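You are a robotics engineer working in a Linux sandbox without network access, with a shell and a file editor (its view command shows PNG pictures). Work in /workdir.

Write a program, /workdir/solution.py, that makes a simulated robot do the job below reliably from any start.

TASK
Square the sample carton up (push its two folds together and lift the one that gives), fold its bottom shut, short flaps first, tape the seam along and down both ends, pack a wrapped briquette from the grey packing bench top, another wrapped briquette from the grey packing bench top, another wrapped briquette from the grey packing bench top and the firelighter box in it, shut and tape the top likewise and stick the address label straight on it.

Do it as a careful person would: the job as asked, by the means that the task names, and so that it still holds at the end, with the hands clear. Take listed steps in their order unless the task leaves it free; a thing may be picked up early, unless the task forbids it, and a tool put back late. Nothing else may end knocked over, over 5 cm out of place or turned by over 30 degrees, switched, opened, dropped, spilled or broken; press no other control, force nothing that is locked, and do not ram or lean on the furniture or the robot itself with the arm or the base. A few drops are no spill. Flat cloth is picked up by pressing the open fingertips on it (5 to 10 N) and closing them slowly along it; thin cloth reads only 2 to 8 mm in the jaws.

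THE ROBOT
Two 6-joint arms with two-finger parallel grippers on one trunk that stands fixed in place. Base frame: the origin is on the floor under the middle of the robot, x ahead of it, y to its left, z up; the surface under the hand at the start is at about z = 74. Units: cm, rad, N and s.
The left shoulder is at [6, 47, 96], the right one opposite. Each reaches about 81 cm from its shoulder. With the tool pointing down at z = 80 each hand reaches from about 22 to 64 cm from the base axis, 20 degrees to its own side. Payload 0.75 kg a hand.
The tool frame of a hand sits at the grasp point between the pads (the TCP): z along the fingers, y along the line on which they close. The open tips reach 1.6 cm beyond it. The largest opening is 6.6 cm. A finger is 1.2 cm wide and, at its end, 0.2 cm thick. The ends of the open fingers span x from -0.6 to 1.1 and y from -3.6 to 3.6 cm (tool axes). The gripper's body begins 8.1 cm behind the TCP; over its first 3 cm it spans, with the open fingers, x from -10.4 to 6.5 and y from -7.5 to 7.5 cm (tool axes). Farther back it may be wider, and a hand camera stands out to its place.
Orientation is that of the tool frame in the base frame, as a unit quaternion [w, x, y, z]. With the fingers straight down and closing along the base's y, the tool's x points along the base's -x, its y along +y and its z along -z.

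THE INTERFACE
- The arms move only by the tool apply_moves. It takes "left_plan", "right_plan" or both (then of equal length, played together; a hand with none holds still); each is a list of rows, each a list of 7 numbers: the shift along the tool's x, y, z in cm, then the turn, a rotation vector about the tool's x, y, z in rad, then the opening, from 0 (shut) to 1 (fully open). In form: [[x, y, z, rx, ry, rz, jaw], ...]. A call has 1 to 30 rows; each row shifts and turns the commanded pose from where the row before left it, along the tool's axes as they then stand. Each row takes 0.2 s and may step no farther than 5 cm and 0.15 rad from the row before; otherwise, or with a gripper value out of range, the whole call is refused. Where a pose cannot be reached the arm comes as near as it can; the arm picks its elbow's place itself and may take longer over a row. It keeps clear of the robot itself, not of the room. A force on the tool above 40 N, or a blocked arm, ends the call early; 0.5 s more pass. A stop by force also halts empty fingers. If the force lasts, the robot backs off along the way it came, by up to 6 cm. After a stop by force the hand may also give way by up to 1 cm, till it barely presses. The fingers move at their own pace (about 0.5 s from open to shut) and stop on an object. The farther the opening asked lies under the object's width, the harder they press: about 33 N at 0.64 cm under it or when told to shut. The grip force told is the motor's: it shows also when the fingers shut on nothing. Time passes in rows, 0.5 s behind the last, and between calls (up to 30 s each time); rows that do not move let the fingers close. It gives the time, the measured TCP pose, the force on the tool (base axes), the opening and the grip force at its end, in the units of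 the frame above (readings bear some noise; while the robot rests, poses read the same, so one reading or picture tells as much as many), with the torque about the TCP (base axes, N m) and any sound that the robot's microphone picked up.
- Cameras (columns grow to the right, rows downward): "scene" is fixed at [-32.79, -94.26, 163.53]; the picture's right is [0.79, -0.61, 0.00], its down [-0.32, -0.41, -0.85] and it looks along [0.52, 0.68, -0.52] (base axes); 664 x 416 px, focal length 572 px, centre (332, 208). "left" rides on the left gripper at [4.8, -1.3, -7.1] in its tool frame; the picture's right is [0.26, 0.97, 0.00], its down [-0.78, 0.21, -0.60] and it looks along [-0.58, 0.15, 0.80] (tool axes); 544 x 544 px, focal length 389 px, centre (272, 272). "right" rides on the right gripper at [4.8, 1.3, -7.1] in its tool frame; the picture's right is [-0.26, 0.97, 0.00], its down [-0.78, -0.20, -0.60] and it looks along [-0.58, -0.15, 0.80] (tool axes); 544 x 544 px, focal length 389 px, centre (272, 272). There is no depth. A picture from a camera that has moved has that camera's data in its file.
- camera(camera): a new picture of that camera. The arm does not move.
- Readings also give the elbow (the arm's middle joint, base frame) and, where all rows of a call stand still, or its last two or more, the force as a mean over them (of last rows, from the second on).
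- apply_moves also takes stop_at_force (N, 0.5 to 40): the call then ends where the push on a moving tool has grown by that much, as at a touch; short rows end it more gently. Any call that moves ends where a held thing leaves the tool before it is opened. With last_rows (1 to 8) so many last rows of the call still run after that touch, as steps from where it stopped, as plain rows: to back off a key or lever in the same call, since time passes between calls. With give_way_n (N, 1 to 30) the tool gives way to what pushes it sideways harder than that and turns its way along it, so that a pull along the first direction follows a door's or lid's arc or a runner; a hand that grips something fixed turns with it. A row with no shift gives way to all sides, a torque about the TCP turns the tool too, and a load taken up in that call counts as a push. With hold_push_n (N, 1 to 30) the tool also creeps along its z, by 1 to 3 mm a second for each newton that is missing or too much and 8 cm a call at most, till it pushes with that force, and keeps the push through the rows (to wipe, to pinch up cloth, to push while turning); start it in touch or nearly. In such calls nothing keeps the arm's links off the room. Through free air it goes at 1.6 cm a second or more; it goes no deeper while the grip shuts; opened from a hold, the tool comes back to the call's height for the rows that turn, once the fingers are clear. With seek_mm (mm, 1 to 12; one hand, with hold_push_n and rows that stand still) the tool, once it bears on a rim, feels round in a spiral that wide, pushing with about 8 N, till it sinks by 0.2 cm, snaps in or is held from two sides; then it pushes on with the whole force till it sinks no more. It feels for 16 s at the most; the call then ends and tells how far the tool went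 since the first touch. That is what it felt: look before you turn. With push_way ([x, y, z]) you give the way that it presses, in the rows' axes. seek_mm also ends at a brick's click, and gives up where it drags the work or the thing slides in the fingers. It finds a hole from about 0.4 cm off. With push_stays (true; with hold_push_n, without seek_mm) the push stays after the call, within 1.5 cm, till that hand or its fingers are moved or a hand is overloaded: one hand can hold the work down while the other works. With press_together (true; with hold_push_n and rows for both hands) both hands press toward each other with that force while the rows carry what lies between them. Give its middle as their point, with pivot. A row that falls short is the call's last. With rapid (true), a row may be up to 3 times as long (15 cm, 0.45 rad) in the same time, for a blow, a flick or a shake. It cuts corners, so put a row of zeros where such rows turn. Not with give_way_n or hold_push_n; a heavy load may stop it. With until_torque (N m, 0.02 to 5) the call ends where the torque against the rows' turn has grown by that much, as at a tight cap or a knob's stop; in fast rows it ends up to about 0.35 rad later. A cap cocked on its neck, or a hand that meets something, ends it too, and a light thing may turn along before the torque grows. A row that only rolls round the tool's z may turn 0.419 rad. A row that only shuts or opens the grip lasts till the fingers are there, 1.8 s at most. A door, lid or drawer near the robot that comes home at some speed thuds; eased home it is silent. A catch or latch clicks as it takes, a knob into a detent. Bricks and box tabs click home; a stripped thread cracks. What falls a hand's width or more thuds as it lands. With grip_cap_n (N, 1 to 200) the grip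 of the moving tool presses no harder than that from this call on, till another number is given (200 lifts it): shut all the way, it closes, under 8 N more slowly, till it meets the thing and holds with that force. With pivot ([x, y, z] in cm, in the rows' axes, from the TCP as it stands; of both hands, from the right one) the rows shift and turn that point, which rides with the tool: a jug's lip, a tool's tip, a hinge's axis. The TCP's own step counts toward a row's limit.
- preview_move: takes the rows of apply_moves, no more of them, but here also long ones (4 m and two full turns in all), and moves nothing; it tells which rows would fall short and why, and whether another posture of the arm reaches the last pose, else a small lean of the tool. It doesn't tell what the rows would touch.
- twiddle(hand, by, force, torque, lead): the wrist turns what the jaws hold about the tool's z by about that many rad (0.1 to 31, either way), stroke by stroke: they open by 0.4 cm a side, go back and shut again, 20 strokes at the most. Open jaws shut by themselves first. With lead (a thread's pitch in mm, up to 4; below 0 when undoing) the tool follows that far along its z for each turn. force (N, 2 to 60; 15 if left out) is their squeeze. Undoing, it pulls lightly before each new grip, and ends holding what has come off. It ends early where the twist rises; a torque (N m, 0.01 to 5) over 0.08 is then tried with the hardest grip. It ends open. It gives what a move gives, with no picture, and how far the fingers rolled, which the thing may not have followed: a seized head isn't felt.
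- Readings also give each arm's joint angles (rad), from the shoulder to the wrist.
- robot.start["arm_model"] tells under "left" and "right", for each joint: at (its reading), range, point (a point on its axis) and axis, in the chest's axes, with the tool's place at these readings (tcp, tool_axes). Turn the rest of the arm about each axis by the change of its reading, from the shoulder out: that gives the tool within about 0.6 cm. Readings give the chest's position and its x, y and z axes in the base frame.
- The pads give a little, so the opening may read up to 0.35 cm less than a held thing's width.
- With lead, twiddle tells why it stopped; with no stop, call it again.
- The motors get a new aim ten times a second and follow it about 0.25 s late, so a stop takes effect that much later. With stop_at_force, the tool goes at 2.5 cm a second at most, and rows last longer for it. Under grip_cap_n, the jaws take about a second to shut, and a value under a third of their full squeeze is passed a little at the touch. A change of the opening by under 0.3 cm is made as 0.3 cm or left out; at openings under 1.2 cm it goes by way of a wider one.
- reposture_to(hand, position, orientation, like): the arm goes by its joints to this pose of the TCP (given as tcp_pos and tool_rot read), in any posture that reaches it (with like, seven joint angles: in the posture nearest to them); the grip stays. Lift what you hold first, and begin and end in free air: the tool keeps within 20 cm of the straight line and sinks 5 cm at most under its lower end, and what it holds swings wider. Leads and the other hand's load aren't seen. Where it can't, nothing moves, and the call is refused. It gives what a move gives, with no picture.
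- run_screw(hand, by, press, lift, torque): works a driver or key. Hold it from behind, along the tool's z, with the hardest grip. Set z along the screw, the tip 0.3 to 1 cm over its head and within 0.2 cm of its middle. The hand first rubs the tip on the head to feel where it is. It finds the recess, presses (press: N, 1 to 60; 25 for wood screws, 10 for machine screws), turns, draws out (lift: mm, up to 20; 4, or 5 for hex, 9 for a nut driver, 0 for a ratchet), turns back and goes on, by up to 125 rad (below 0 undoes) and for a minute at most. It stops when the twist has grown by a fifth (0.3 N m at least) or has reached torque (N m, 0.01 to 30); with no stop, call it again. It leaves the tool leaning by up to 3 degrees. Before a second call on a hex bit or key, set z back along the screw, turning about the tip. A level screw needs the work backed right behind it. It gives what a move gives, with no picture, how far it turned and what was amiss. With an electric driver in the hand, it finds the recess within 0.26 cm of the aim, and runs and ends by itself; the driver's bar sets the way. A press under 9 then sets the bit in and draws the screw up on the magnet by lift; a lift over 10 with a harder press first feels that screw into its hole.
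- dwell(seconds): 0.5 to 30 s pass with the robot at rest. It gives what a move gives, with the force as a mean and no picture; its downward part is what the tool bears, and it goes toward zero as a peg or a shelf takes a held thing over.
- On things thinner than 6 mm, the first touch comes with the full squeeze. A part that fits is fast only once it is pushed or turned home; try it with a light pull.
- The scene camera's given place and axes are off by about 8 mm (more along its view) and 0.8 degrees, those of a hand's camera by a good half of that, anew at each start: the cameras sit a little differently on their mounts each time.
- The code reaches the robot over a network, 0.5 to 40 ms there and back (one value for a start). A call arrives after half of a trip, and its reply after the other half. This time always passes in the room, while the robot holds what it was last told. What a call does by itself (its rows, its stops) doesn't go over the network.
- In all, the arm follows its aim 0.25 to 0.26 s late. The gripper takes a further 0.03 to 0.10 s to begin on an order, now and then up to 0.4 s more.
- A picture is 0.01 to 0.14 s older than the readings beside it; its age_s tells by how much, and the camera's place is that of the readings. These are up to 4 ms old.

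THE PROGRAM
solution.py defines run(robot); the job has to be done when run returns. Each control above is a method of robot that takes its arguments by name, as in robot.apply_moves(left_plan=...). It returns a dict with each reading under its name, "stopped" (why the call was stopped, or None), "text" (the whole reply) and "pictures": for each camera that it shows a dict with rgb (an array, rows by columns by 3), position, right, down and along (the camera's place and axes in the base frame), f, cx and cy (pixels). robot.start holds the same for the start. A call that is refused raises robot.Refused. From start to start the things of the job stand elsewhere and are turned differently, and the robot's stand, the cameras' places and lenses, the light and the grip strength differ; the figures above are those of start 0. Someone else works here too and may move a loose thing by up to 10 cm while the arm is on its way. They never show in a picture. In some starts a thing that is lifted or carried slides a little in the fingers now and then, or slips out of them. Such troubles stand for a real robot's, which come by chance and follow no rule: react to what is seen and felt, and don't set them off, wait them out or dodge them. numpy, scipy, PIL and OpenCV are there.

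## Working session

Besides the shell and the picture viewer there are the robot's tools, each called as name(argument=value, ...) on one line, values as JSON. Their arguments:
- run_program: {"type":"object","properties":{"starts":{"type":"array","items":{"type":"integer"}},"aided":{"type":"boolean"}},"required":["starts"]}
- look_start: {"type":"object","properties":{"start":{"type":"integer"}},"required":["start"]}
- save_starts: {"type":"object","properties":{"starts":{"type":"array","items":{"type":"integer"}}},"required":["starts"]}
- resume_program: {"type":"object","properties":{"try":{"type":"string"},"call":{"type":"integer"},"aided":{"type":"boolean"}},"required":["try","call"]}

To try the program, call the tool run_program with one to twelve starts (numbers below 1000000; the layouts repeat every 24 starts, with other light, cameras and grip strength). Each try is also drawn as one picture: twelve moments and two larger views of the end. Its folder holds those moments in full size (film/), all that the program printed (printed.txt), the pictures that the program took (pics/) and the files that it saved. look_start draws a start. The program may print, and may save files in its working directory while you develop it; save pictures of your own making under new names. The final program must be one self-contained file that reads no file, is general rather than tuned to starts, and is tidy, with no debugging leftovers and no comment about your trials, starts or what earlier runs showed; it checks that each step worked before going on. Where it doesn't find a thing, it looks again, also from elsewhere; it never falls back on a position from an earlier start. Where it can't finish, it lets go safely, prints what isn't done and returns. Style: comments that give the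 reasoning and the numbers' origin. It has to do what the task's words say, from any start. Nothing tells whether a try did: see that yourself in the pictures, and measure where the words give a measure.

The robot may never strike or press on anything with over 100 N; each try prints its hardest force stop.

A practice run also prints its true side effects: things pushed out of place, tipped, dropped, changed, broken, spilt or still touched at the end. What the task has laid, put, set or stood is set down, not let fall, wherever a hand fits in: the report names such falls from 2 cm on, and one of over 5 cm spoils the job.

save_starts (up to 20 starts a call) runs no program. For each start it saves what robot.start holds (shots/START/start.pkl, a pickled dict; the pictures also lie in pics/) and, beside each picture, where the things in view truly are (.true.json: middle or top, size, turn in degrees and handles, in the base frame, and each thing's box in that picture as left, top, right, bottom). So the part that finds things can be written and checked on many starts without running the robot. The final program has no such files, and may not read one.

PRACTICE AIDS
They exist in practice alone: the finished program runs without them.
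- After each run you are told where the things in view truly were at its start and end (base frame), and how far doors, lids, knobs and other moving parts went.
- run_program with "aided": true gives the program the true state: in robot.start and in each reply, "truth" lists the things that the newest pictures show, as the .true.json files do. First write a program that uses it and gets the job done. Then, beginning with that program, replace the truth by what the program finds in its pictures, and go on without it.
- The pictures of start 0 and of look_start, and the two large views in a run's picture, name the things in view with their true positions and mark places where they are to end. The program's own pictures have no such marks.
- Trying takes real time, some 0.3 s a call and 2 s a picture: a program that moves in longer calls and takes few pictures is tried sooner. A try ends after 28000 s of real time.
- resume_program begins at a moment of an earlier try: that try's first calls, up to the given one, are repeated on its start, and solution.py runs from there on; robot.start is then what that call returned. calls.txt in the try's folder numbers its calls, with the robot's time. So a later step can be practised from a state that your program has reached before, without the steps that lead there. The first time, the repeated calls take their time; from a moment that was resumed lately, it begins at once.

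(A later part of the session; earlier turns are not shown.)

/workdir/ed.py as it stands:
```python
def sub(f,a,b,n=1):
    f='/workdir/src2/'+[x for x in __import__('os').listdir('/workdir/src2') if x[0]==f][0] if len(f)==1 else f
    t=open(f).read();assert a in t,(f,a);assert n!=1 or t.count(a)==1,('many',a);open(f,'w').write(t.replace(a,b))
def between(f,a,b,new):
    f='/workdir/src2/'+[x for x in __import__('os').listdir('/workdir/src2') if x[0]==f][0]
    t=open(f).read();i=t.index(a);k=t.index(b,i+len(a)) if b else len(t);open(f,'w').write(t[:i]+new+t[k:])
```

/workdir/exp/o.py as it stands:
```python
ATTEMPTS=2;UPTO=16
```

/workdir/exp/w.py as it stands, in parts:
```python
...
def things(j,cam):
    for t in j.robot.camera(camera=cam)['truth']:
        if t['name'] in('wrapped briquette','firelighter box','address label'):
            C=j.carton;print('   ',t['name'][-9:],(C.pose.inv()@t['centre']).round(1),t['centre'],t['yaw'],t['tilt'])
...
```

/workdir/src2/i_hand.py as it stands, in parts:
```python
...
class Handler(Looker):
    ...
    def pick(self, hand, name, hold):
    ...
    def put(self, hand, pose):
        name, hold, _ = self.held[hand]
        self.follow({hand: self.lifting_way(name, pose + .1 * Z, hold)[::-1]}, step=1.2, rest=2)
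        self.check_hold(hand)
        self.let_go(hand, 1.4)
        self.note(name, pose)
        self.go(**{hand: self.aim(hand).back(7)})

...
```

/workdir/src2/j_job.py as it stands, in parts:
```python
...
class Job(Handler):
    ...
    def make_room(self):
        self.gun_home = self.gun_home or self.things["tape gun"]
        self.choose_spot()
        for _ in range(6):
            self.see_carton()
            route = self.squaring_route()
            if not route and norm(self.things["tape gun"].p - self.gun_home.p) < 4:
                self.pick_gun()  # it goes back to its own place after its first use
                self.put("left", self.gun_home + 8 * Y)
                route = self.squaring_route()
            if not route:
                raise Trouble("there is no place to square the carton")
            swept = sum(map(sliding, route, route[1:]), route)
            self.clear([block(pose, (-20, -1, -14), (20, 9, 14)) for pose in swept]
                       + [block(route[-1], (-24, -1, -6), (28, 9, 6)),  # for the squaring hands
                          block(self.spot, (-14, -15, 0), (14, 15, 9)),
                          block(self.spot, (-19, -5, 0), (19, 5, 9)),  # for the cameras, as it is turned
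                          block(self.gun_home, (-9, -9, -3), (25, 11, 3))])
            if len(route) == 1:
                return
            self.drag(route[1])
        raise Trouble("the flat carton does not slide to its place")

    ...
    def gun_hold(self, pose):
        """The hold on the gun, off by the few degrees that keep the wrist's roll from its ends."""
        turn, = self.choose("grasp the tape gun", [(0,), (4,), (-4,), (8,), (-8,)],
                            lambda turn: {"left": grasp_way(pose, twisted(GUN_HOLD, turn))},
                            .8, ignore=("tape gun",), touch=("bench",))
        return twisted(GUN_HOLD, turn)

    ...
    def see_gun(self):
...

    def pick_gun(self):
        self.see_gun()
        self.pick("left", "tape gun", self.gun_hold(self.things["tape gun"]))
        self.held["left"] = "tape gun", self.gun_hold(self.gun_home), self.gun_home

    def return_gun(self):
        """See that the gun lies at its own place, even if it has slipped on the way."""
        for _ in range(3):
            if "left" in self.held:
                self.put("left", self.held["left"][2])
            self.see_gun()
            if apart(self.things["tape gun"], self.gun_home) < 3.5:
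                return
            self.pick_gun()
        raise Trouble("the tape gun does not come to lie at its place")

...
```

```bash
cd /workdir && cat simall; bash simall | grep -E "####|FAIL|END|NO ROOM|Error" | paste -sd' ' | sed 's/####/\n/g' | cut -c1-260; echo "ATTEMPTS=4" > exp/o.py; ./m
```

```text
(./py sim.py 24 25 26 27 28 53 30 31 56 33 58 > tmp/o1 2>&1 &  ./py sim.py 59 60 61 39 64 65 67 44 69 70 71 86 90 105 > tmp/o2 2>&1; wait); cat tmp/o1 tmp/o2 | grep -Ev "\] \[30 (0|-1|-2) "

 start 24 END 622 134.7 
 start 25 END 599 135.8 
 start 26 END 597 136.8 
 start 27 END 599 125.5 
 start 28 END 591 131.8 
 start 53 END 597 122.7 
 start 30 END 602 141.3 
 start 31 END 607 114.9 
 start 56 END 601 124.9 
 start 33 END 599 136.6 
 start 58 END 592 137.0 
 start 59 END 590 125.9 
 start 60 END 613 117.2 
 start 61 END 593 145.7 
 start 39 END 588 127.0 
 start 64 END 600 117.4 
 start 65   NO ROOM tip the tape gun [-65, 0, -25]  l/17: joint5 r0 0.1; wrist -2.9; room r16 s25 -2.6; FAIL make room there is no room to tip the tape gun  < attempt make_room put lifting_way plan choose choose> END 22 129.4 
 start 67 END 593 130.9 
 start 44 END 600 140.3 
 start 69 END 600 122.7 
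 start 70 END 596 127.8 
 start 71 END 604 124.5 
 start 86 END 592 123.6 
 start 90 END 590 125.6 
 start 105 END 601 122.1
```

```bash
cd /workdir && cat > tmp/e1.py <<'EOF'
from ed import *
between('j','''    def pick_gun(self):''','''    def return_gun''','''    def pick_gun(self, aside=0):
        """Take the gun up, to be laid down later at its own place or so far to the left of it."""
        self.see_gun()
        self.pick("left", "tape gun", self.gun_hold(self.things["tape gun"]))
        place = self.gun_home + aside * Y
        self.held["left"] = "tape gun", self.gun_hold(place), place

''')
sub('j','''                self.pick_gun()  # it goes back to its own place after its first use
                self.put("left", self.gun_home + 8 * Y)''','''                self.pick_gun(aside=8)  # it goes back to its own place after its first use
                self.put("left", self.held["left"][2])''')
EOF
PYTHONPATH=. python3 tmp/e1.py; ./py sim.py 65 | grep -E "####|FAIL|END|NO ROOM|Error|gun"; ./m
```

```text
#### start 65
END 590 129.4
```

run_program(starts=[144,145,146,149,151,153,154,156,159,161,163,165], aided=true)

```text
start 144: the program ran to its end; ended at 1043 s after 457 calls; force stops 0; side effects: none; picture: runs/097_start144/film.png
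truly, at the start (base frame, cm): sample carton middle [37.6, 44.9, 74.2], turned -61.0 degrees; wrapped briquette middle [32.6, -2.4, 75.9], turned -4.0 degrees; sample carton inside top [33.7, 42.7, 81.8], turned -61.0 degrees; wrapped briquette middle [33.3, 13.9, 75.9], turned -12.0 degrees; wrapped briquette middle [37.5, 5.4, 75.9], turned -2.0 degrees; firelighter box middle [48.7, -9.0, 75.5], turned 163.0 degrees; address label middle [54.8, 13.0, 81.5], turned -128.0 degrees; sample carton left wall middle [35.9, 47.9, 74.8], turned to 2.0 degrees (shut 90.0, open 0.0); sample carton left bottom flap middle [28.5, 43.8, 74.8], turned to 0.0 degrees (shut 90.0, open 0.0); sample carton front bottom flap middle [29.9, 40.6, 74.2], turned to 0.0 degrees (shut 90.0, open 0.0); sample carton left top flap middle [43.4, 52.1, 74.8], turned to 0.0 degrees (shut 90.0, open 0.0); sample carton front top flap middle [45.4, 49.2, 74.2], turned to 0.0 degrees (shut 90.0, open 0.0); sample carton back wall middle [44.9, 31.8, 75.1], turned to 178.0 degrees (shut 90.0, open 0.0); sample carton back bottom flap middle [37.1, 27.4, 75.1], turned to 0.0 degrees (shut 90.0, open 0.0); label feeder middle [56.8, 11.4, 77.7], turned -128.0 degrees; sample carton back top flap middle [52.7, 36.1, 75.1], turned to 0.0 degrees (shut 90.0, open 0.0)
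truly, at the end (base frame, cm): sample carton middle [41.4, 22.0, 93.8], turned -115.0 degrees; wrapped briquette middle [34.9, -9.8, 75.9], turned -1.0 degrees; sample carton inside top [48.9, 18.5, 90.4], turned -115.0 degrees; wrapped briquette middle [38.5, -17.4, 75.9], turned 177.0 degrees; wrapped briquette middle [32.6, -2.4, 75.9], turned -4.0 degrees; firelighter box middle [48.7, -9.0, 75.5], turned 163.0 degrees; address label middle [54.8, 13.0, 81.5], turned -128.0 degrees; sample carton front top flap middle [35.1, 25.0, 88.3], turned to 0.5 degrees (shut 90.0, open 0.0); sample carton front bottom flap middle [47.2, 19.3, 93.8], turned to 90.3 degrees (shut 90.0, open 0.0); sample carton right bottom flap middle [45.6, 11.5, 90.3], turned to 94.5 degrees (shut 90.0, open 0.0); sample carton back bottom flap middle [51.2, 16.7, 87.7], turned to 90.3 degrees (shut 90.0, open 0.0); sample carton right wall middle [40.8, 9.6, 87.7], turned to 87.4 degrees (shut 90.0, open 0.0); sample carton right top flap middle [34.8, 12.5, 82.5], turned to 1.2 degrees (shut 90.0, open 0.0); grate middle [49.0, -33.2, 74.8], turned 0.0 degrees; ash pan middle [49.7, -48.0, 75.8], turned -90.0 degrees; narrow clay tile middle [61.9, -35.5, 79.0], turned -90.0 degrees
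truly, parts that move: sample carton left wall turns from 90 (shut) to 0 (open) degrees: 2 at the start, 2 to 135 on the way, 87.4 at the end; sample carton left bottom flap turns from 90 (shut) to 0 (open) degrees: 0 at the start, 0 to 172 on the way, 94.5 at the end; sample carton front bottom flap turns from 90 (shut) to 0 (open) degrees: 0 at the start, -1.5 to 90.5 on the way, 90.3 at the end; sample carton left top flap turns from 90 (shut) to 0 (open) degrees: 0 at the start, 0 to 3.8 on the way, 1.4 at the end; sample carton front top flap turns from 90 (shut) to 0 (open) degrees: 0 at the start, -0.8 to 3.4 on the way, 0.5 at the end; sample carton back wall turns from 90 (shut) to 0 (open) degrees: 178 at the start, 45 to 178 on the way, 92.6 at the end; sample carton back bottom flap turns from 90 (shut) to 0 (open) degrees: 0 at the start, -1.5 to 90.5 on the way, 90.3 at the end; sample carton back top flap turns from 90 (shut) to 0 (open) degrees: 0 at the start, -2.2 to 2.5 on the way, 2.5 at the end

start 145: the program ran to its end; ended at 1752 s after 751 calls; force stops 0; side effects: none; picture: runs/097_start145/film.png
truly, at the start (base frame, cm): wrapped briquette middle [33.4, -3.9, 75.9], turned 9.0 degrees; sample carton inside top [35.1, 31.1, 81.8], turned -129.0 degrees; wrapped briquette middle [26.4, -24.0, 75.9], turned -24.0 degrees; wrapped briquette middle [28.3, -13.4, 75.9], turned 15.0 degrees; firelighter box middle [46.8, -29.1, 75.5], turned -163.0 degrees; address label middle [46.7, -6.7, 81.5], turned -77.0 degrees; sample carton back wall middle [29.2, 16.6, 75.1], turned to 178.0 degrees (shut 90.0, open 0.0); sample carton back top flap middle [36.1, 11.1, 75.1], turned to 0.0 degrees (shut 90.0, open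 0.0); sample carton right top flap middle [33.6, 8.6, 74.4], turned to -0.0 degrees (shut 90.0, open 0.0); sample carton back bottom flap middle [22.2, 22.2, 75.1], turned to 0.0 degrees (shut 90.0, open 0.0); sample carton front top flap middle [45.5, 22.8, 74.2], turned to 0.0 degrees (shut 90.0, open 0.0); sample carton left wall middle [40.7, 31.1, 74.8], turned to 2.0 degrees (shut 90.0, open 0.0); sample carton left top flap middle [47.4, 25.8, 74.8], turned to 0.0 degrees (shut 90.0, open 0.0); sample carton front bottom flap middle [31.6, 33.9, 74.2], turned to 0.0 degrees (shut 90.0, open 0.0); sample carton left bottom flap middle [34.1, 36.4, 74.8], turned to 0.0 degrees (shut 90.0, open 0.0); label feeder middle [49.2, -6.1, 77.7], turned -77.0 degrees
truly, at the end (base frame, cm): wrapped briquette middle [40.6, 26.8, 76.6], turned -27.0 degrees; address label middle [34.2, 21.1, 84.5], turned -26.0 degrees; sample carton left top flap middle [40.3, 26.5, 83.9], turned to 89.9 degrees (shut 90.0, open 0.0); sample carton back top flap middle [33.4, 21.6, 84.3], turned to 90.0 degrees (shut 90.0, open 0.0); sample carton left wall middle [41.9, 29.9, 79.2], turned to 89.3 degrees (shut 90.0, open 0.0); sample carton front top flap middle [40.4, 18.2, 84.3], turned to 90.2 degrees (shut 90.0, open 0.0); sample carton back wall middle [30.0, 23.3, 79.2], turned to 90.7 degrees (shut 90.0, open 0.0); sample carton right top flap middle [33.6, 13.3, 83.9], turned to 89.9 degrees (shut 90.0, open 0.0); grate middle [39.0, -53.2, 74.8], turned 0.0 degrees; narrow clay tile middle [51.9, -55.5, 79.0], turned -90.0 degrees; red tape gun middle [47.3, 55.6, 76.9], turned 31.0 degrees; narrow clay tile middle [55.3, -55.5, 79.0], turned -90.0 degrees; sample carton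 right wall middle [31.9, 9.9, 79.2], turned to 89.3 degrees (shut 90.0, open 0.0); wide clay tile middle [58.7, -55.5, 79.0], turned -90.0 degrees
truly, parts that move: sample carton back wall turns from 90 (shut) to 0 (open) degrees: 178 at the start, 45 to 178 on the way, 90.7 at the end; sample carton back top flap turns from 90 (shut) to 0 (open) degrees: 0 at the start, -2 to 90.3 on the way, 90 at the end; sample carton right top flap turns from 90 (shut) to 0 (open) degrees: -0 at the start, -0 to 138.8 on the way, 89.9 at the end; sample carton back bottom flap turns from 90 (shut) to 0 (open) degrees: 0 at the start, -0.9 to 90.5 on the way, 90 at the end; sample carton front top flap turns from 90 (shut) to 0 (open) degrees: 0 at the start, -78.1 to 90.3 on the way, 90.2 at the end; sample carton left wall turns from 90 (shut) to 0 (open) degrees: 2 at the start, 2 to 135 on the way, 89.3 at the end; sample carton left top flap turns from 90 (shut) to 0 (open) degrees: 0 at the start, 0 to 137.1 on the way, 89.9 at the end; sample carton front bottom flap turns from 90 (shut) to 0 (open) degrees: 0 at the start, -0.4 to 90.5 on the way, 90 at the end

start 146: the program ran to its end; ended at 1786 s after 771 calls; force stops 0; side effects: none; picture: runs/097_start146/film.png
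truly, at the start (base frame, cm): wrapped briquette middle [34.4, -30.0, 75.9], turned -69.0 degrees; sample carton inside top [38.1, 24.9, 81.8], turned -125.0 degrees; wrapped briquette middle [27.1, -6.3, 75.9], turned -9.0 degrees; wrapped briquette middle [29.2, -13.7, 75.9], turned 6.0 degrees; firelighter box middle [48.7, -27.7, 75.5], turned -171.0 degrees; address label middle [44.1, -13.2, 81.5], turned -82.0 degrees; label feeder middle [46.6, -12.8, 77.7], turned -82.0 degrees; sample carton back wall middle [33.2, 10.1, 75.1], turned to 178.0 degrees (shut 90.0, open 0.0); sample carton right top flap middle [38.1, 2.3, 74.4], turned to -0.0 degrees (shut 90.0, open 0.0); sample carton back bottom flap middle [25.9, 15.2, 75.1], turned to 0.0 degrees (shut 90.0, open 0.0); sample carton right wall middle [31.1, 7.2, 74.4], turned to 2.0 degrees (shut 90.0, open 0.0); sample carton back top flap middle [40.4, 5.0, 75.1], turned to 0.0 degrees (shut 90.0, open 0.0); sample carton front bottom flap middle [34.5, 27.5, 74.2], turned to 0.0 degrees (shut 90.0, open 0.0); sample carton left wall middle [43.8, 25.2, 74.8], turned to 2.0 degrees (shut 90.0, open 0.0); sample carton front top flap middle [49.0, 17.3, 74.2], turned to 0.0 degrees (shut 90.0, open 0.0); sample carton left bottom flap middle [36.8, 30.1, 74.8], turned to 0.0 degrees (shut 90.0, open 0.0)
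truly, at the end (base frame, cm): sample carton left top flap middle [40.7, 27.4, 83.9], turned to 89.9 degrees (shut 90.0, open 0.0); sample carton back top flap middle [33.9, 22.4, 84.3], turned to 90.0 degrees (shut 90.0, open 0.0); sample carton left wall middle [42.3, 30.9, 79.2], turned to 88.6 degrees (shut 90.0, open 0.0); sample carton front top flap middle [41.0, 19.3, 84.3], turned to 90.2 degrees (shut 90.0, open 0.0); sample carton back wall middle [30.4, 24.1, 79.2], turned to 91.4 degrees (shut 90.0, open 0.0); grate middle [39.0, -53.2, 74.8], turned 0.0 degrees; narrow clay tile middle [51.9, -55.5, 79.0], turned -90.0 degrees; red tape gun middle [45.6, 55.8, 76.9], turned 31.0 degrees; narrow clay tile middle [55.3, -55.5, 79.0], turned -90.0 degrees; wide clay tile middle [58.7, -55.5, 79.0], turned -90.0 degrees; label feeder middle [46.6, -12.8, 77.7], turned -82.0 degrees
truly, parts that move: sample carton back wall turns from 90 (shut) to 0 (open) degrees: 178 at the start, 45 to 178 on the way, 91.4 at the end; sample carton right top flap turns from 90 (shut) to 0 (open) degrees: -0 at the start, -0 to 134.2 on the way, 89.9 at the end; sample carton back bottom flap turns from 90 (shut) to 0 (open) degrees: 0 at the start, -1.5 to 90.6 on the way, 90 at the end; sample carton right wall turns from 90 (shut) to 0 (open) degrees: 2 at the start, 2 to 135 on the way, 88.6 at the end; sample carton back top flap turns from 90 (shut) to 0 (open) degrees: 0 at the start, -2.2 to 90.3 on the way, 90 at the end; sample carton front bottom flap turns from 90 (shut) to 0 (open) degrees: 0 at the start, -1.5 to 90.6 on the way, 90 at the end; sample carton left wall turns from 90 (shut) to 0 (open) degrees: 2 at the start, 2 to 135 on the way, 88.6 at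 the end; sample carton front top flap turns from 90 (shut) to 0 (open) degrees: 0 at the start, -76.3 to 90.3 on the way, 90.2 at the end

start 149: the program ran to its end; ended at 1763 s after 743 calls; force stops 0; side effects: none; picture: runs/097_start149/film.png
truly, at the start (base frame, cm): wrapped briquette middle [40.6, -33.5, 75.9], turned -116.0 degrees; sample carton inside top [26.9, 27.9, 81.8], turned -77.0 degrees; wrapped briquette middle [30.6, -17.7, 75.9], turned -5.0 degrees; wrapped briquette middle [26.8, -2.2, 75.9], turned 12.0 degrees; firelighter box middle [43.0, -22.2, 75.5], turned 2.0 degrees; address label middle [45.1, -7.6, 81.5], turned -107.0 degrees; label feeder middle [47.6, -8.3, 77.7], turned -107.0 degrees; sample carton front top flap middle [39.9, 30.8, 74.2], turned to 0.0 degrees (shut 90.0, open 0.0); sample carton back top flap middle [43.1, 16.1, 75.1], turned to 0.0 degrees (shut 90.0, open 0.0); sample carton left top flap middle [38.7, 34.1, 74.8], turned to 0.0 degrees (shut 90.0, open 0.0); sample carton back wall middle [34.5, 14.2, 75.1], turned to 178.0 degrees (shut 90.0, open 0.0); sample carton left wall middle [30.4, 32.3, 74.8], turned to 2.0 degrees (shut 90.0, open 0.0); sample carton right top flap middle [43.5, 12.6, 74.4], turned to -0.0 degrees (shut 90.0, open 0.0); sample carton right wall middle [35.2, 10.8, 74.4], turned to 2.0 degrees (shut 90.0, open 0.0); sample carton front bottom flap middle [22.5, 26.9, 74.2], turned to 0.0 degrees (shut 90.0, open 0.0); sample carton left bottom flap middle [22.2, 30.4, 74.8], turned to 0.0 degrees (shut 90.0, open 0.0)
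truly, at the end (base frame, cm): address label middle [33.7, 22.4, 84.5], turned -27.0 degrees; sample carton left top flap middle [39.4, 27.9, 83.9], turned to 89.9 degrees (shut 90.0, open 0.0); sample carton back top flap middle [32.6, 22.9, 84.3], turned to 90.0 degrees (shut 90.0, open 0.0); sample carton left wall middle [41.0, 31.3, 79.2], turned to 88.5 degrees (shut 90.0, open 0.0); sample carton front top flap middle [39.6, 19.7, 84.3], turned to 90.2 degrees (shut 90.0, open 0.0); sample carton back wall middle [29.1, 24.6, 79.2], turned to 91.4 degrees (shut 90.0, open 0.0); sample carton right top flap middle [32.7, 14.7, 83.9], turned to 89.9 degrees (shut 90.0, open 0.0); grate middle [39.0, -53.2, 74.8], turned 0.0 degrees; narrow clay tile middle [51.9, -55.5, 79.0], turned -90.0 degrees; red tape gun middle [44.6, 55.3, 76.9], turned 25.0 degrees; narrow clay tile middle [55.3, -55.5, 79.0], turned -90.0 degrees; sample carton right wall middle [31.1, 11.3, 79.2], turned to 88.6 degrees (shut 90.0, open 0.0); wide clay tile middle [58.7, -55.5, 79.0], turned -90.0 degrees
truly, parts that move: sample carton front top flap turns from 90 (shut) to 0 (open) degrees: 0 at the start, -77.5 to 90.3 on the way, 90.2 at the end; sample carton back top flap turns from 90 (shut) to 0 (open) degrees: 0 at the start, -2.1 to 90.3 on the way, 90 at the end; sample carton left top flap turns from 90 (shut) to 0 (open) degrees: 0 at the start, 0 to 139.8 on the way, 89.9 at the end; sample carton back wall turns from 90 (shut) to 0 (open) degrees: 178 at the start, 45 to 178 on the way, 91.4 at the end; sample carton left wall turns from 90 (shut) to 0 (open) degrees: 2 at the start, 2 to 135 on the way, 88.5 at the end; sample carton right top flap turns from 90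 (shut) to 0 (open) degrees: -0 at the start, -0 to 138.2 on the way, 89.9 at the end; sample carton right wall turns from 90 (shut) to 0 (open) degrees: 2 at the start, 2 to 135 on the way, 88.6 at the end; sample carton front bottom flap turns from 90 (shut) to 0 (open) degrees: 0 at the start, -1.5 to 90.5 on the way, 90 at the end

start 151: the program ran to its end; ended at 1869 s after 818 calls; force stops 0; side effects: none; picture: runs/097_start151/film.png
truly, at the start (base frame, cm): sample carton middle [52.1, 40.1, 74.2], turned -73.0 degrees; wrapped briquette middle [33.7, 16.0, 75.9], turned -38.0 degrees; sample carton inside top [47.8, 38.8, 81.8], turned -73.0 degrees; wrapped briquette middle [34.0, 6.7, 75.9], turned 5.0 degrees; wrapped briquette middle [41.8, -4.4, 75.9], turned -4.0 degrees; firelighter box middle [40.1, -15.7, 75.5], turned 70.0 degrees; address label middle [55.2, 7.3, 81.5], turned -76.0 degrees; sample carton left bottom flap middle [42.9, 41.0, 74.8], turned to 0.0 degrees (shut 90.0, open 0.0); sample carton front bottom flap middle [43.6, 37.5, 74.2], turned to 0.0 degrees (shut 90.0, open 0.0); sample carton back bottom flap middle [47.8, 23.1, 75.1], turned to 0.0 degrees (shut 90.0, open 0.0); sample carton left wall middle [51.1, 43.4, 74.8], turned to 2.0 degrees (shut 90.0, open 0.0); sample carton right bottom flap middle [49.2, 19.9, 74.4], turned to -0.0 degrees (shut 90.0, open 0.0); label feeder middle [57.7, 7.9, 77.7], turned -76.0 degrees; sample carton back wall middle [56.3, 25.7, 75.1], turned to 178.0 degrees (shut 90.0, open 0.0); sample carton left top flap middle [59.2, 45.8, 74.8], turned to 0.0 degrees (shut 90.0, open 0.0); sample carton front top flap middle [60.6, 42.6, 74.2], turned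 to 0.0 degrees (shut 90.0, open 0.0)
truly, at the end (base frame, cm): address label middle [31.8, 23.4, 84.5], turned -25.0 degrees; sample carton left top flap middle [37.4, 29.2, 83.9], turned to 89.9 degrees (shut 90.0, open 0.0); sample carton back top flap middle [30.8, 24.0, 84.3], turned to 90.2 degrees (shut 90.0, open 0.0); sample carton left wall middle [38.9, 32.7, 79.2], turned to 89.8 degrees (shut 90.0, open 0.0); sample carton front top flap middle [37.9, 20.9, 84.3], turned to 90.2 degrees (shut 90.0, open 0.0); sample carton back wall middle [27.3, 25.6, 79.2], turned to 90.2 degrees (shut 90.0, open 0.0); grate middle [49.0, -33.2, 74.8], turned 0.0 degrees; ash pan middle [49.7, -48.0, 75.8], turned -90.0 degrees; narrow clay tile middle [61.9, -35.5, 79.0], turned -90.0 degrees
truly, parts that move: sample carton left bottom flap turns from 90 (shut) to 0 (open) degrees: 0 at the start, 0 to 172 on the way, 89.7 at the end; sample carton front bottom flap turns from 90 (shut) to 0 (open) degrees: 0 at the start, -0.6 to 90.6 on the way, 90 at the end; sample carton back bottom flap turns from 90 (shut) to 0 (open) degrees: 0 at the start, -0.9 to 90.6 on the way, 90 at the end; sample carton left wall turns from 90 (shut) to 0 (open) degrees: 2 at the start, 2 to 135 on the way, 89.8 at the end; sample carton right bottom flap turns from 90 (shut) to 0 (open) degrees: -0 at the start, -0 to 172 on the way, 89.7 at the end; sample carton back wall turns from 90 (shut) to 0 (open) degrees: 178 at the start, 45 to 178 on the way, 90.2 at the end; sample carton left top flap turns from 90 (shut) to 0 (open) degrees: 0 at the start, 0 to 136.1 on the way, 89.9 at the end; sample carton front top flap turns from 90 (shut) to 0 (open) degrees: 0 at the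 start, -76.9 to 90.3 on the way, 90.2 at the end

start 153: the program ran to its end; ended at 1977 s after 888 calls; force stops 0; side effects: none; picture: runs/097_start153/film.png
truly, at the start (base frame, cm): wrapped briquette middle [28.2, -12.6, 75.9], turned 0.0 degrees; sample carton inside top [22.6, 30.9, 81.8], turned -71.0 degrees; wrapped briquette middle [28.1, -23.2, 75.9], turned 48.0 degrees; wrapped briquette middle [34.5, 1.2, 75.9], turned -118.0 degrees; firelighter box middle [53.9, -10.3, 75.5], turned 106.0 degrees; address label middle [45.7, 3.8, 81.5], turned -70.0 degrees; label feeder middle [48.2, 4.6, 77.7], turned -70.0 degrees; sample carton right wall middle [32.9, 14.8, 74.4], turned to 2.0 degrees (shut 90.0, open 0.0); sample carton front top flap middle [35.2, 35.3, 74.2], turned to 0.0 degrees (shut 90.0, open 0.0); sample carton left top flap middle [33.6, 38.4, 74.8], turned to 0.0 degrees (shut 90.0, open 0.0); sample carton back top flap middle [40.1, 21.1, 75.1], turned to 0.0 degrees (shut 90.0, open 0.0); sample carton back wall middle [31.7, 18.2, 75.1], turned to 178.0 degrees (shut 90.0, open 0.0); sample carton back bottom flap middle [23.3, 15.3, 75.1], turned to 0.0 degrees (shut 90.0, open 0.0); sample carton right top flap middle [40.9, 17.7, 74.4], turned to -0.0 degrees (shut 90.0, open 0.0); sample carton left wall middle [25.6, 35.6, 74.8], turned to 2.0 degrees (shut 90.0, open 0.0); sample carton left bottom flap middle [17.6, 32.9, 74.8], turned to 0.0 degrees (shut 90.0, open 0.0)
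truly, at the end (base frame, cm): address label middle [32.3, 27.4, 84.5], turned -21.0 degrees; sample carton left top flap middle [37.6, 33.1, 83.9], turned to 89.9 degrees (shut 90.0, open 0.0); sample carton back top flap middle [31.3, 27.6, 84.3], turned to 90.1 degrees (shut 90.0, open 0.0); sample carton front top flap middle [38.6, 25.0, 84.3], turned to 90.2 degrees (shut 90.0, open 0.0); sample carton back wall middle [27.7, 29.0, 79.2], turned to 91.1 degrees (shut 90.0, open 0.0); sample carton right top flap middle [32.2, 19.5, 83.9], turned to 89.9 degrees (shut 90.0, open 0.0); grate middle [39.0, -43.2, 74.8], turned 0.0 degrees; narrow clay tile middle [51.9, -45.5, 79.0], turned -90.0 degrees; narrow clay tile middle [55.3, -45.5, 79.0], turned -90.0 degrees; sample carton right wall middle [30.8, 15.9, 79.2], turned to 88.9 degrees (shut 90.0, open 0.0); ash pan middle [39.8, -58.0, 75.8], turned -90.0 degrees; wide clay tile middle [58.7, -45.5, 79.0], turned -90.0 degrees; red tape gun middle [36.2, 64.9, 76.9], turned -10.0 degrees; slotted block middle [57.0, -45.5, 75.3], turned -90.0 degrees; wide clay tile middle [62.1, -45.5, 79.0], turned -90.0 degrees
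truly, parts that move: sample carton right wall turns from 90 (shut) to 0 (open) degrees: 2 at the start, 2 to 135 on the way, 88.9 at the end; sample carton front top flap turns from 90 (shut) to 0 (open) degrees: 0 at the start, -75.5 to 90.3 on the way, 90.2 at the end; sample carton left top flap turns from 90 (shut) to 0 (open) degrees: 0 at the start, -0.2 to 138.4 on the way, 89.9 at the end; sample carton back top flap turns from 90 (shut) to 0 (open) degrees: 0 at the start, -1.9 to 90.3 on the way, 90.1 at the end; sample carton back wall turns from 90 (shut) to 0 (open) degrees: 178 at the start, 45 to 178 on the way, 91.1 at the end; sample carton back bottom flap turns from 90 (shut) to 0 (open) degrees: 0 at the start, -1.5 to 90.6 on the way, 90 at the end; sample carton right top flap turns from 90 (shut) to 0 (open) degrees: -0 at the start, -0 to 139.6 on the way, 89.9 at the end; sample carton left wall turns from 90 (shut) to 0 (open) degrees: 2 at the start, 2 to 135 on the way, 88.9 at the end

start 154: the program ran to its end; ended at 1836 s after 818 calls; force stops 0; side effects: none; picture: runs/097_start154/film.png
truly, at the start (base frame, cm): wrapped briquette middle [27.0, -18.9, 75.9], turned 2.0 degrees; sample carton inside top [30.0, 21.5, 81.8], turned -90.0 degrees; wrapped briquette middle [36.7, -29.3, 75.9], turned 75.0 degrees; wrapped briquette middle [27.0, -11.5, 75.9], turned 0.0 degrees; firelighter box middle [49.4, -29.5, 75.5], turned -29.0 degrees; address label middle [44.5, -14.5, 81.5], turned -90.0 degrees; sample carton back wall middle [34.5, 6.5, 75.1], turned to 178.0 degrees (shut 90.0, open 0.0); sample carton back bottom flap middle [25.6, 6.5, 75.1], turned to 0.0 degrees (shut 90.0, open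 0.0); sample carton right wall middle [34.5, 3.0, 74.4], turned to 2.0 degrees (shut 90.0, open 0.0); sample carton back top flap middle [43.4, 6.5, 75.1], turned to 0.0 degrees (shut 90.0, open 0.0); sample carton right top flap middle [43.0, 3.0, 74.4], turned to -0.0 degrees (shut 90.0, open 0.0); sample carton left wall middle [34.5, 25.0, 74.8], turned to 2.0 degrees (shut 90.0, open 0.0); sample carton front bottom flap middle [25.6, 21.5, 74.2], turned to 0.0 degrees (shut 90.0, open 0.0); sample carton front top flap middle [43.4, 21.5, 74.2], turned to 0.0 degrees (shut 90.0, open 0.0); sample carton left bottom flap middle [26.0, 25.0, 74.8], turned to 0.0 degrees (shut 90.0, open 0.0); sample carton left top flap middle [43.0, 25.0, 74.8], turned to 0.0 degrees (shut 90.0, open 0.0)
truly, at the end (base frame, cm): sample carton middle [43.7, 16.3, 79.2], turned -114.0 degrees; address label middle [34.0, 20.5, 84.5], turned -24.0 degrees; sample carton left top flap middle [39.6, 26.1, 83.9], turned to 89.9 degrees (shut 90.0, open 0.0); sample carton back top flap middle [33.1, 21.0, 84.3], turned to 90.0 degrees (shut 90.0, open 0.0); sample carton left wall middle [41.2, 29.6, 79.2], turned to 89.9 degrees (shut 90.0, open 0.0); red tape gun middle [35.6, 46.7, 76.9], turned 10.0 degrees; sample carton front top flap middle [40.2, 17.8, 84.3], turned to 90.2 degrees (shut 90.0, open 0.0); sample carton back wall middle [29.6, 22.5, 79.2], turned to 90.1 degrees (shut 90.0, open 0.0); sample carton right top flap middle [33.7, 12.6, 83.9], turned to 89.9 degrees (shut 90.0, open 0.0); grate middle [39.0, -58.2, 74.8], turned 0.0 degrees; narrow clay tile middle [51.9, -60.5, 79.0], turned -90.0 degrees; narrow clay tile middle [55.3, -60.5, 79.0], turned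 -90.0 degrees; label feeder middle [47.1, -14.5, 77.7], turned -90.0 degrees; sample carton right wall middle [32.2, 9.2, 79.2], turned to 89.9 degrees (shut 90.0, open 0.0)
truly, parts that move: sample carton back wall turns from 90 (shut) to 0 (open) degrees: 178 at the start, 45 to 178 on the way, 90.1 at the end; sample carton back bottom flap turns from 90 (shut) to 0 (open) degrees: 0 at the start, 0 to 90.7 on the way, 90 at the end; sample carton right wall turns from 90 (shut) to 0 (open) degrees: 2 at the start, 2 to 135 on the way, 89.9 at the end; sample carton back top flap turns from 90 (shut) to 0 (open) degrees: 0 at the start, -2 to 90.3 on the way, 90 at the end; sample carton right top flap turns from 90 (shut) to 0 (open) degrees: -0 at the start, -0 to 138.4 on the way, 89.9 at the end; sample carton left wall turns from 90 (shut) to 0 (open) degrees: 2 at the start, 2 to 135 on the way, 89.9 at the end; sample carton front bottom flap turns from 90 (shut) to 0 (open) degrees: 0 at the start, -1.1 to 90.5 on the way, 90 at the end; sample carton front top flap turns from 90 (shut) to 0 (open) degrees: 0 at the start, -78.4 to 90.3 on the way, 90.2 at the end

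start 156: the program ran to its end; ended at 1834 s after 810 calls; force stops 0; side effects: none; picture: runs/097_start156/film.png
truly, at the start (base frame, cm): wrapped briquette middle [28.6, -13.0, 75.9], turned -8.0 degrees; sample carton inside top [38.0, 28.6, 81.8], turned -127.0 degrees; wrapped briquette middle [25.6, -3.2, 75.9], turned 18.0 degrees; wrapped briquette middle [29.3, -25.1, 75.9], turned -16.0 degrees; firelighter box middle [49.8, -21.2, 75.5], turned -63.0 degrees; address label middle [42.5, -7.9, 81.5], turned -74.0 degrees; sample carton back wall middle [32.6, 13.9, 75.1], turned to 178.0 degrees (shut 90.0, open 0.0); sample carton back bottom flap middle [25.5, 19.3, 75.1], turned to 0.0 degrees (shut 90.0, open 0.0); sample carton left wall middle [43.7, 28.7, 74.8], turned to 2.0 degrees (shut 90.0, open 0.0); sample carton front bottom flap middle [34.5, 31.2, 74.2], turned to 0.0 degrees (shut 90.0, open 0.0); sample carton left bottom flap middle [36.9, 33.8, 74.8], turned to 0.0 degrees (shut 90.0, open 0.0); sample carton right wall middle [30.5, 11.1, 74.4], turned to 2.0 degrees (shut 90.0, open 0.0); sample carton back top flap middle [39.7, 8.6, 75.1], turned to 0.0 degrees (shut 90.0, open 0.0); sample carton front top flap middle [48.7, 20.6, 74.2], turned to 0.0 degrees (shut 90.0, open 0.0); sample carton left top flap middle [50.5, 23.6, 74.8], turned to 0.0 degrees (shut 90.0, open 0.0); label feeder middle [45.0, -7.2, 77.7], turned -74.0 degrees
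truly, at the end (base frame, cm): address label middle [32.7, 21.2, 84.5], turned -27.0 degrees; sample carton back top flap middle [31.9, 22.0, 84.3], turned to 90.1 degrees (shut 90.0, open 0.0); sample carton front top flap middle [38.8, 18.6, 84.3], turned to 90.2 degrees (shut 90.0, open 0.0); sample carton back wall middle [28.4, 23.7, 79.2], turned to 90.3 degrees (shut 90.0, open 0.0); red tape gun middle [39.7, 51.6, 76.9], turned 23.0 degrees; sample carton right top flap middle [32.0, 13.7, 83.9], turned to 89.9 degrees (shut 90.0, open 0.0); grate middle [39.0, -53.2, 74.8], turned 0.0 degrees; narrow clay tile middle [51.9, -55.5, 79.0], turned -90.0 degrees; narrow clay tile middle [55.3, -55.5, 79.0], turned -90.0 degrees; sample carton right wall middle [30.3, 10.3, 79.2], turned to 89.7 degrees (shut 90.0, open 0.0); wide clay tile middle [58.7, -55.5, 79.0], turned -90.0 degrees
truly, parts that move: sample carton back wall turns from 90 (shut) to 0 (open) degrees: 178 at the start, 45 to 178 on the way, 90.3 at the end; sample carton back bottom flap turns from 90 (shut) to 0 (open) degrees: 0 at the start, 0 to 90.5 on the way, 90 at the end; sample carton left wall turns from 90 (shut) to 0 (open) degrees: 2 at the start, 2 to 135 on the way, 89.7 at the end; sample carton front bottom flap turns from 90 (shut) to 0 (open) degrees: 0 at the start, -1.3 to 90.5 on the way, 90 at the end; sample carton left bottom flap turns from 90 (shut) to 0 (open) degrees: 0 at the start, 0 to 172 on the way, 89.7 at the end; sample carton right wall turns from 90 (shut) to 0 (open) degrees: 2 at the start, 2 to 135 on the way, 89.7 at the end; sample carton back top flap turns from 90 (shut) to 0 (open) degrees: 0 at the start, -2.2 to 90.3 on the way, 90.1 at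 the end; sample carton front top flap turns from 90 (shut) to 0 (open) degrees: 0 at the start, -76.8 to 90.3 on the way, 90.2 at the end

start 159: the program ran to its end; ended at 1721 s after 745 calls; force stops 0; side effects: none; picture: runs/097_start159/film.png
truly, at the start (base frame, cm): wrapped briquette middle [36.4, -0.7, 75.9], turned 89.0 degrees; sample carton inside top [30.0, 36.5, 81.8], turned -90.0 degrees; wrapped briquette middle [27.0, -3.9, 75.9], turned 2.0 degrees; wrapped briquette middle [33.4, -11.8, 75.9], turned 172.0 degrees; firelighter box middle [47.0, -18.7, 75.5], turned 122.0 degrees; address label middle [44.5, 0.5, 81.5], turned -90.0 degrees; sample carton left top flap middle [43.0, 40.0, 74.8], turned to 0.0 degrees (shut 90.0, open 0.0); sample carton front top flap middle [43.4, 36.5, 74.2], turned to 0.0 degrees (shut 90.0, open 0.0); sample carton left wall middle [34.5, 40.0, 74.8], turned to 2.0 degrees (shut 90.0, open 0.0); sample carton left bottom flap middle [26.0, 40.0, 74.8], turned to 0.0 degrees (shut 90.0, open 0.0); sample carton back top flap middle [43.4, 21.5, 75.1], turned to 0.0 degrees (shut 90.0, open 0.0); sample carton front bottom flap middle [25.6, 36.5, 74.2], turned to 0.0 degrees (shut 90.0, open 0.0); label feeder middle [47.1, 0.5, 77.7], turned -90.0 degrees; sample carton back wall middle [34.5, 21.5, 75.1], turned to 178.0 degrees (shut 90.0, open 0.0); carton leaflet middle [69.4, 29.0, 87.3], turned -90.0 degrees; red tape gun middle [35.9, 61.9, 76.9], turned 10.0 degrees
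truly, at the end (base frame, cm): address label middle [29.5, 26.4, 84.5], turned -21.0 degrees; sample carton back top flap middle [28.8, 26.4, 84.3], turned to 90.0 degrees (shut 90.0, open 0.0); sample carton front top flap middle [36.1, 23.7, 84.3], turned to 90.2 degrees (shut 90.0, open 0.0); sample carton left wall middle [36.5, 35.5, 79.2], turned to 89.5 degrees (shut 90.0, open 0.0); sample carton back wall middle [25.2, 27.7, 79.2], turned to 90.5 degrees (shut 90.0, open 0.0); sample carton right top flap middle [29.8, 18.2, 83.9], turned to 89.9 degrees (shut 90.0, open 0.0); grate middle [39.0, -43.2, 74.8], turned 0.0 degrees; narrow clay tile middle [51.9, -45.5, 79.0], turned -90.0 degrees; narrow clay tile middle [55.3, -45.5, 79.0], turned -90.0 degrees; sample carton right wall middle [28.4, 14.6, 79.2], turned to 89.5 degrees (shut 90.0, open 0.0); ash pan middle [39.7, -58.0, 75.8], turned -90.0 degrees; red tape gun middle [35.9, 62.0, 76.9], turned 9.0 degrees; wide clay tile middle [58.7, -45.5, 79.0], turned -90.0 degrees; slotted block middle [57.0, -45.5, 75.3], turned -90.0 degrees; wide clay tile middle [62.1, -45.5, 79.0], turned -90.0 degrees
truly, parts that move: sample carton left top flap turns from 90 (shut) to 0 (open) degrees: 0 at the start, 0 to 136.6 on the way, 89.9 at the end; sample carton front top flap turns from 90 (shut) to 0 (open) degrees: 0 at the start, -77.3 to 90.3 on the way, 90.2 at the end; sample carton left wall turns from 90 (shut) to 0 (open) degrees: 2 at the start, 2 to 135 on the way, 89.5 at the end; sample carton left bottom flap turns from 90 (shut) to 0 (open) degrees: 0 at the start, 0 to 172 on the way, 89.7 at the end; sample carton back top flap turns from 90 (shut) to 0 (open) degrees: 0 at the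 start, -2.3 to 90.3 on the way, 90 at the end; sample carton front bottom flap turns from 90 (shut) to 0 (open) degrees: 0 at the start, 0 to 90.5 on the way, 90 at the end; sample carton back wall turns from 90 (shut) to 0 (open) degrees: 178 at the start, 45 to 178 on the way, 90.5 at the end; sample carton back bottom flap turns from 90 (shut) to 0 (open) degrees: 0 at the start, -0.1 to 90.7 on the way, 90 at the end

start 161: the program ran to its end; ended at 1766 s after 753 calls; force stops 0; side effects: none; picture: runs/097_start161/film.png
truly, at the start (base frame, cm): wrapped briquette middle [29.1, -17.4, 75.9], turned -23.0 degrees; sample carton inside top [32.4, 27.6, 81.8], turned -81.0 degrees; wrapped briquette middle [31.8, -3.8, 75.9], turned 6.0 degrees; wrapped briquette middle [43.1, -18.9, 75.9], turned 153.0 degrees; firelighter box middle [44.4, -31.7, 75.5], turned -60.0 degrees; address label middle [45.1, -5.7, 81.5], turned -94.0 degrees; label feeder middle [47.7, -5.9, 77.7], turned -94.0 degrees; sample carton back bottom flap middle [30.3, 12.1, 75.1], turned to 0.0 degrees (shut 90.0, open 0.0); sample carton back wall middle [39.1, 13.5, 75.1], turned to 178.0 degrees (shut 90.0, open 0.0); sample carton right bottom flap middle [31.2, 8.7, 74.4], turned to -0.0 degrees (shut 90.0, open 0.0); sample carton right wall middle [39.6, 10.0, 74.4], turned to 2.0 degrees (shut 90.0, open 0.0); sample carton front bottom flap middle [28.0, 26.9, 74.2], turned to 0.0 degrees (shut 90.0, open 0.0); sample carton back top flap middle [47.9, 14.8, 75.1], turned to 0.0 degrees (shut 90.0, open 0.0); sample carton left bottom flap middle [27.9, 30.5, 74.8], turned to 0.0 degrees (shut 90.0, open 0.0); sample carton left wall middle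 [36.3, 31.8, 74.8], turned to 2.0 degrees (shut 90.0, open 0.0); sample carton front top flap middle [45.6, 29.6, 74.2], turned to 0.0 degrees (shut 90.0, open 0.0)
truly, at the end (base frame, cm): address label middle [33.2, 21.9, 84.5], turned -27.0 degrees; sample carton left top flap middle [39.1, 27.3, 83.9], turned to 89.9 degrees (shut 90.0, open 0.0); sample carton back top flap middle [32.3, 22.4, 84.3], turned to 90.1 degrees (shut 90.0, open 0.0); sample carton front top flap middle [39.3, 19.1, 84.3], turned to 90.2 degrees (shut 90.0, open 0.0); sample carton back wall middle [28.9, 24.1, 79.2], turned to 91.0 degrees (shut 90.0, open 0.0); red tape gun middle [39.4, 51.0, 76.9], turned 12.0 degrees; sample carton right top flap middle [32.4, 14.2, 83.9], turned to 89.9 degrees (shut 90.0, open 0.0); grate middle [39.0, -53.2, 74.8], turned 0.0 degrees; narrow clay tile middle [51.9, -55.5, 79.0], turned -90.0 degrees; narrow clay tile middle [55.3, -55.5, 79.0], turned -90.0 degrees; sample carton right wall middle [30.7, 10.7, 79.2], turned to 89.0 degrees (shut 90.0, open 0.0); wide clay tile middle [58.7, -55.5, 79.0], turned -90.0 degrees
truly, parts that move: sample carton back bottom flap turns from 90 (shut) to 0 (open) degrees: 0 at the start, -1.5 to 90.5 on the way, 90 at the end; sample carton back wall turns from 90 (shut) to 0 (open) degrees: 178 at the start, 45 to 178 on the way, 91 at the end; sample carton right bottom flap turns from 90 (shut) to 0 (open) degrees: -0 at the start, -0 to 172 on the way, 89.7 at the end; sample carton right wall turns from 90 (shut) to 0 (open) degrees: 2 at the start, 2 to 135 on the way, 89 at the end; sample carton front bottom flap turns from 90 (shut) to 0 (open) degrees: 0 at the start, -1.5 to 90.6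 on the way, 90 at the end; sample carton back top flap turns from 90 (shut) to 0 (open) degrees: 0 at the start, -1.7 to 90.3 on the way, 90.1 at the end; sample carton left bottom flap turns from 90 (shut) to 0 (open) degrees: 0 at the start, 0 to 172 on the way, 89.7 at the end; sample carton left wall turns from 90 (shut) to 0 (open) degrees: 2 at the start, 2 to 135 on the way, 89 at the end

start 163: the program ran to its end; ended at 1695 s after 739 calls; force stops 0; side effects: none; picture: runs/097_start163/film.png
truly, at the start (base frame, cm): wrapped briquette middle [27.8, -6.9, 75.9], turned 3.0 degrees; sample carton inside top [33.1, 23.3, 81.8], turned -109.0 degrees; wrapped briquette middle [25.9, -18.3, 75.9], turned -12.0 degrees; wrapped briquette middle [38.5, -25.7, 75.9], turned 114.0 degrees; firelighter box middle [52.7, -22.6, 75.5], turned 28.0 degrees; address label middle [45.6, -9.7, 81.5], turned -72.0 degrees; sample carton left wall middle [38.4, 25.1, 74.8], turned to 2.0 degrees (shut 90.0, open 0.0); sample carton left top flap middle [46.5, 22.3, 74.8], turned to 0.0 degrees (shut 90.0, open 0.0); sample carton left bottom flap middle [30.4, 27.9, 74.8], turned to 0.0 degrees (shut 90.0, open 0.0); sample carton front top flap middle [45.7, 18.9, 74.2], turned to 0.0 degrees (shut 90.0, open 0.0); sample carton front bottom flap middle [28.9, 24.7, 74.2], turned to 0.0 degrees (shut 90.0, open 0.0); sample carton back wall middle [32.3, 7.7, 75.1], turned to 178.0 degrees (shut 90.0, open 0.0); sample carton back top flap middle [40.7, 4.7, 75.1], turned to 0.0 degrees (shut 90.0, open 0.0); sample carton back bottom flap middle [23.9, 10.6, 75.1], turned to 0.0 degrees (shut 90.0, open 0.0); sample carton right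 wall middle [31.2, 4.3, 74.4], turned to 2.0 degrees (shut 90.0, open 0.0); label feeder middle [48.1, -9.0, 77.7], turned -72.0 degrees
truly, at the end (base frame, cm): sample carton middle [43.0, 17.7, 79.2], turned -116.0 degrees; address label middle [33.4, 22.1, 84.5], turned -26.0 degrees; sample carton back top flap middle [32.5, 22.5, 84.3], turned to 90.0 degrees (shut 90.0, open 0.0); sample carton left wall middle [40.9, 31.0, 79.2], turned to 88.9 degrees (shut 90.0, open 0.0); sample carton front top flap middle [39.5, 19.4, 84.3], turned to 90.2 degrees (shut 90.0, open 0.0); sample carton back wall middle [29.0, 24.2, 79.2], turned to 91.1 degrees (shut 90.0, open 0.0); sample carton right top flap middle [32.7, 14.3, 83.9], turned to 89.9 degrees (shut 90.0, open 0.0); grate middle [39.0, -53.2, 74.8], turned 0.0 degrees; red tape gun middle [44.8, 53.0, 76.9], turned -9.0 degrees; narrow clay tile middle [51.9, -55.5, 79.0], turned -90.0 degrees; narrow clay tile middle [55.3, -55.5, 79.0], turned -90.0 degrees; sample carton right wall middle [31.1, 10.9, 79.2], turned to 88.9 degrees (shut 90.0, open 0.0); wide clay tile middle [58.7, -55.5, 79.0], turned -90.0 degrees
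truly, parts that move: sample carton left wall turns from 90 (shut) to 0 (open) degrees: 2 at the start, 2 to 135 on the way, 88.9 at the end; sample carton left top flap turns from 90 (shut) to 0 (open) degrees: 0 at the start, 0 to 138.6 on the way, 89.9 at the end; sample carton left bottom flap turns from 90 (shut) to 0 (open) degrees: 0 at the start, 0 to 172 on the way, 89.7 at the end; sample carton front top flap turns from 90 (shut) to 0 (open) degrees: 0 at the start, -78.6 to 90.3 on the way, 90.2 at the end; sample carton front bottom flap turns from 90 (shut) to 0 (open) degrees: 0 at the start, -2.4 to 90.5 on the way, 90 at the end; sample carton back wall turns from 90 (shut) to 0 (open) degrees: 178 at the start, 45 to 178 on the way, 91.1 at the end; sample carton back top flap turns from 90 (shut) to 0 (open) degrees: 0 at the start, -2.2 to 90.3 on the way, 90 at the end; sample carton back bottom flap turns from 90 (shut) to 0 (open) degrees: 0 at the start, -1.5 to 90.5 on the way, 90 at the end

start 165: the program ran to its end; ended at 1596 s after 761 calls; force stops 0; side effects: none; picture: runs/097_start165/film.png
truly, at the start (base frame, cm): wrapped briquette middle [34.2, 14.8, 75.9], turned 20.0 degrees; sample carton inside top [33.8, 45.1, 81.8], turned -95.0 degrees; wrapped briquette middle [39.9, 5.9, 75.9], turned -11.0 degrees; wrapped briquette middle [40.5, -14.0, 75.9], turned -13.0 degrees; firelighter box middle [48.7, -3.4, 75.5], turned -15.0 degrees; address label middle [57.1, 12.7, 81.5], turned -100.0 degrees; ash pan middle [49.7, -48.0, 75.8], turned -90.0 degrees; stove frame middle [60.3, -66.0, 81.5], turned -90.0 degrees; sample carton left bottom flap middle [30.1, 48.9, 74.8], turned to 0.0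 degrees (shut 90.0, open 0.0); sample carton front bottom flap middle [29.4, 45.4, 74.2], turned to 0.0 degrees (shut 90.0, open 0.0); sample carton left wall middle [38.5, 48.2, 74.8], turned to 2.0 degrees (shut 90.0, open 0.0); grate middle [49.0, -33.2, 74.8], turned 0.0 degrees; sample carton back bottom flap middle [28.2, 30.5, 75.1], turned to 0.0 degrees (shut 90.0, open 0.0); sample carton back wall middle [37.1, 29.8, 75.1], turned to 178.0 degrees (shut 90.0, open 0.0); narrow clay tile middle [61.9, -35.5, 79.0], turned -90.0 degrees; sample carton left top flap middle [47.0, 47.6, 74.8], turned to 0.0 degrees (shut 90.0, open 0.0)
truly, at the end (base frame, cm): wrapped briquette middle [37.3, 29.1, 76.6], turned -22.0 degrees; address label middle [57.1, 12.7, 81.5], turned -100.0 degrees; sample carton left top flap middle [36.3, 28.9, 84.1], turned to 87.5 degrees (shut 90.0, open 0.0); sample carton back top flap middle [29.2, 23.7, 86.6], turned to 53.0 degrees (shut 90.0, open 0.0); sample carton front top flap middle [37.8, 20.3, 86.6], turned to 52.6 degrees (shut 90.0, open 0.0); sample carton right top flap middle [30.7, 15.2, 84.1], turned to 87.5 degrees (shut 90.0, open 0.0); grate middle [49.0, -33.2, 74.8], turned 0.0 degrees; ash pan middle [49.7, -48.0, 75.8], turned -90.0 degrees; sample carton right wall middle [29.3, 11.7, 79.2], turned to 89.5 degrees (shut 90.0, open 0.0); narrow clay tile middle [61.9, -35.5, 79.0], turned -90.0 degrees
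truly, parts that move: sample carton left bottom flap turns from 90 (shut) to 0 (open) degrees: 0 at the start, 0 to 172 on the way, 89.7 at the end; sample carton front bottom flap turns from 90 (shut) to 0 (open) degrees: 0 at the start, -0.9 to 90.7 on the way, 89.9 at the end; sample carton left wall turns from 90 (shut) to 0 (open) degrees: 2 at the start, 2 to 135 on the way, 89.5 at the end; sample carton back bottom flap turns from 90 (shut) to 0 (open) degrees: 0 at the start, -1.1 to 90.7 on the way, 89.9 at the end; sample carton back wall turns from 90 (shut) to 0 (open) degrees: 178 at the start, 45 to 178 on the way, 90.5 at the end; sample carton left top flap turns from 90 (shut) to 0 (open) degrees: 0 at the start, 0 to 137.2 on the way, 87.5 at the end; sample carton front top flap turns from 90 (shut) to 0 (open) degrees: 0 at the start, -76.6 to 90.2 on the way, 52.6 at the end; sample carton back top flap turns from 90 (shut) to 0 (open) degrees: 0 at the start, -1.4 to 90.3 on the way, 53 at the end
```

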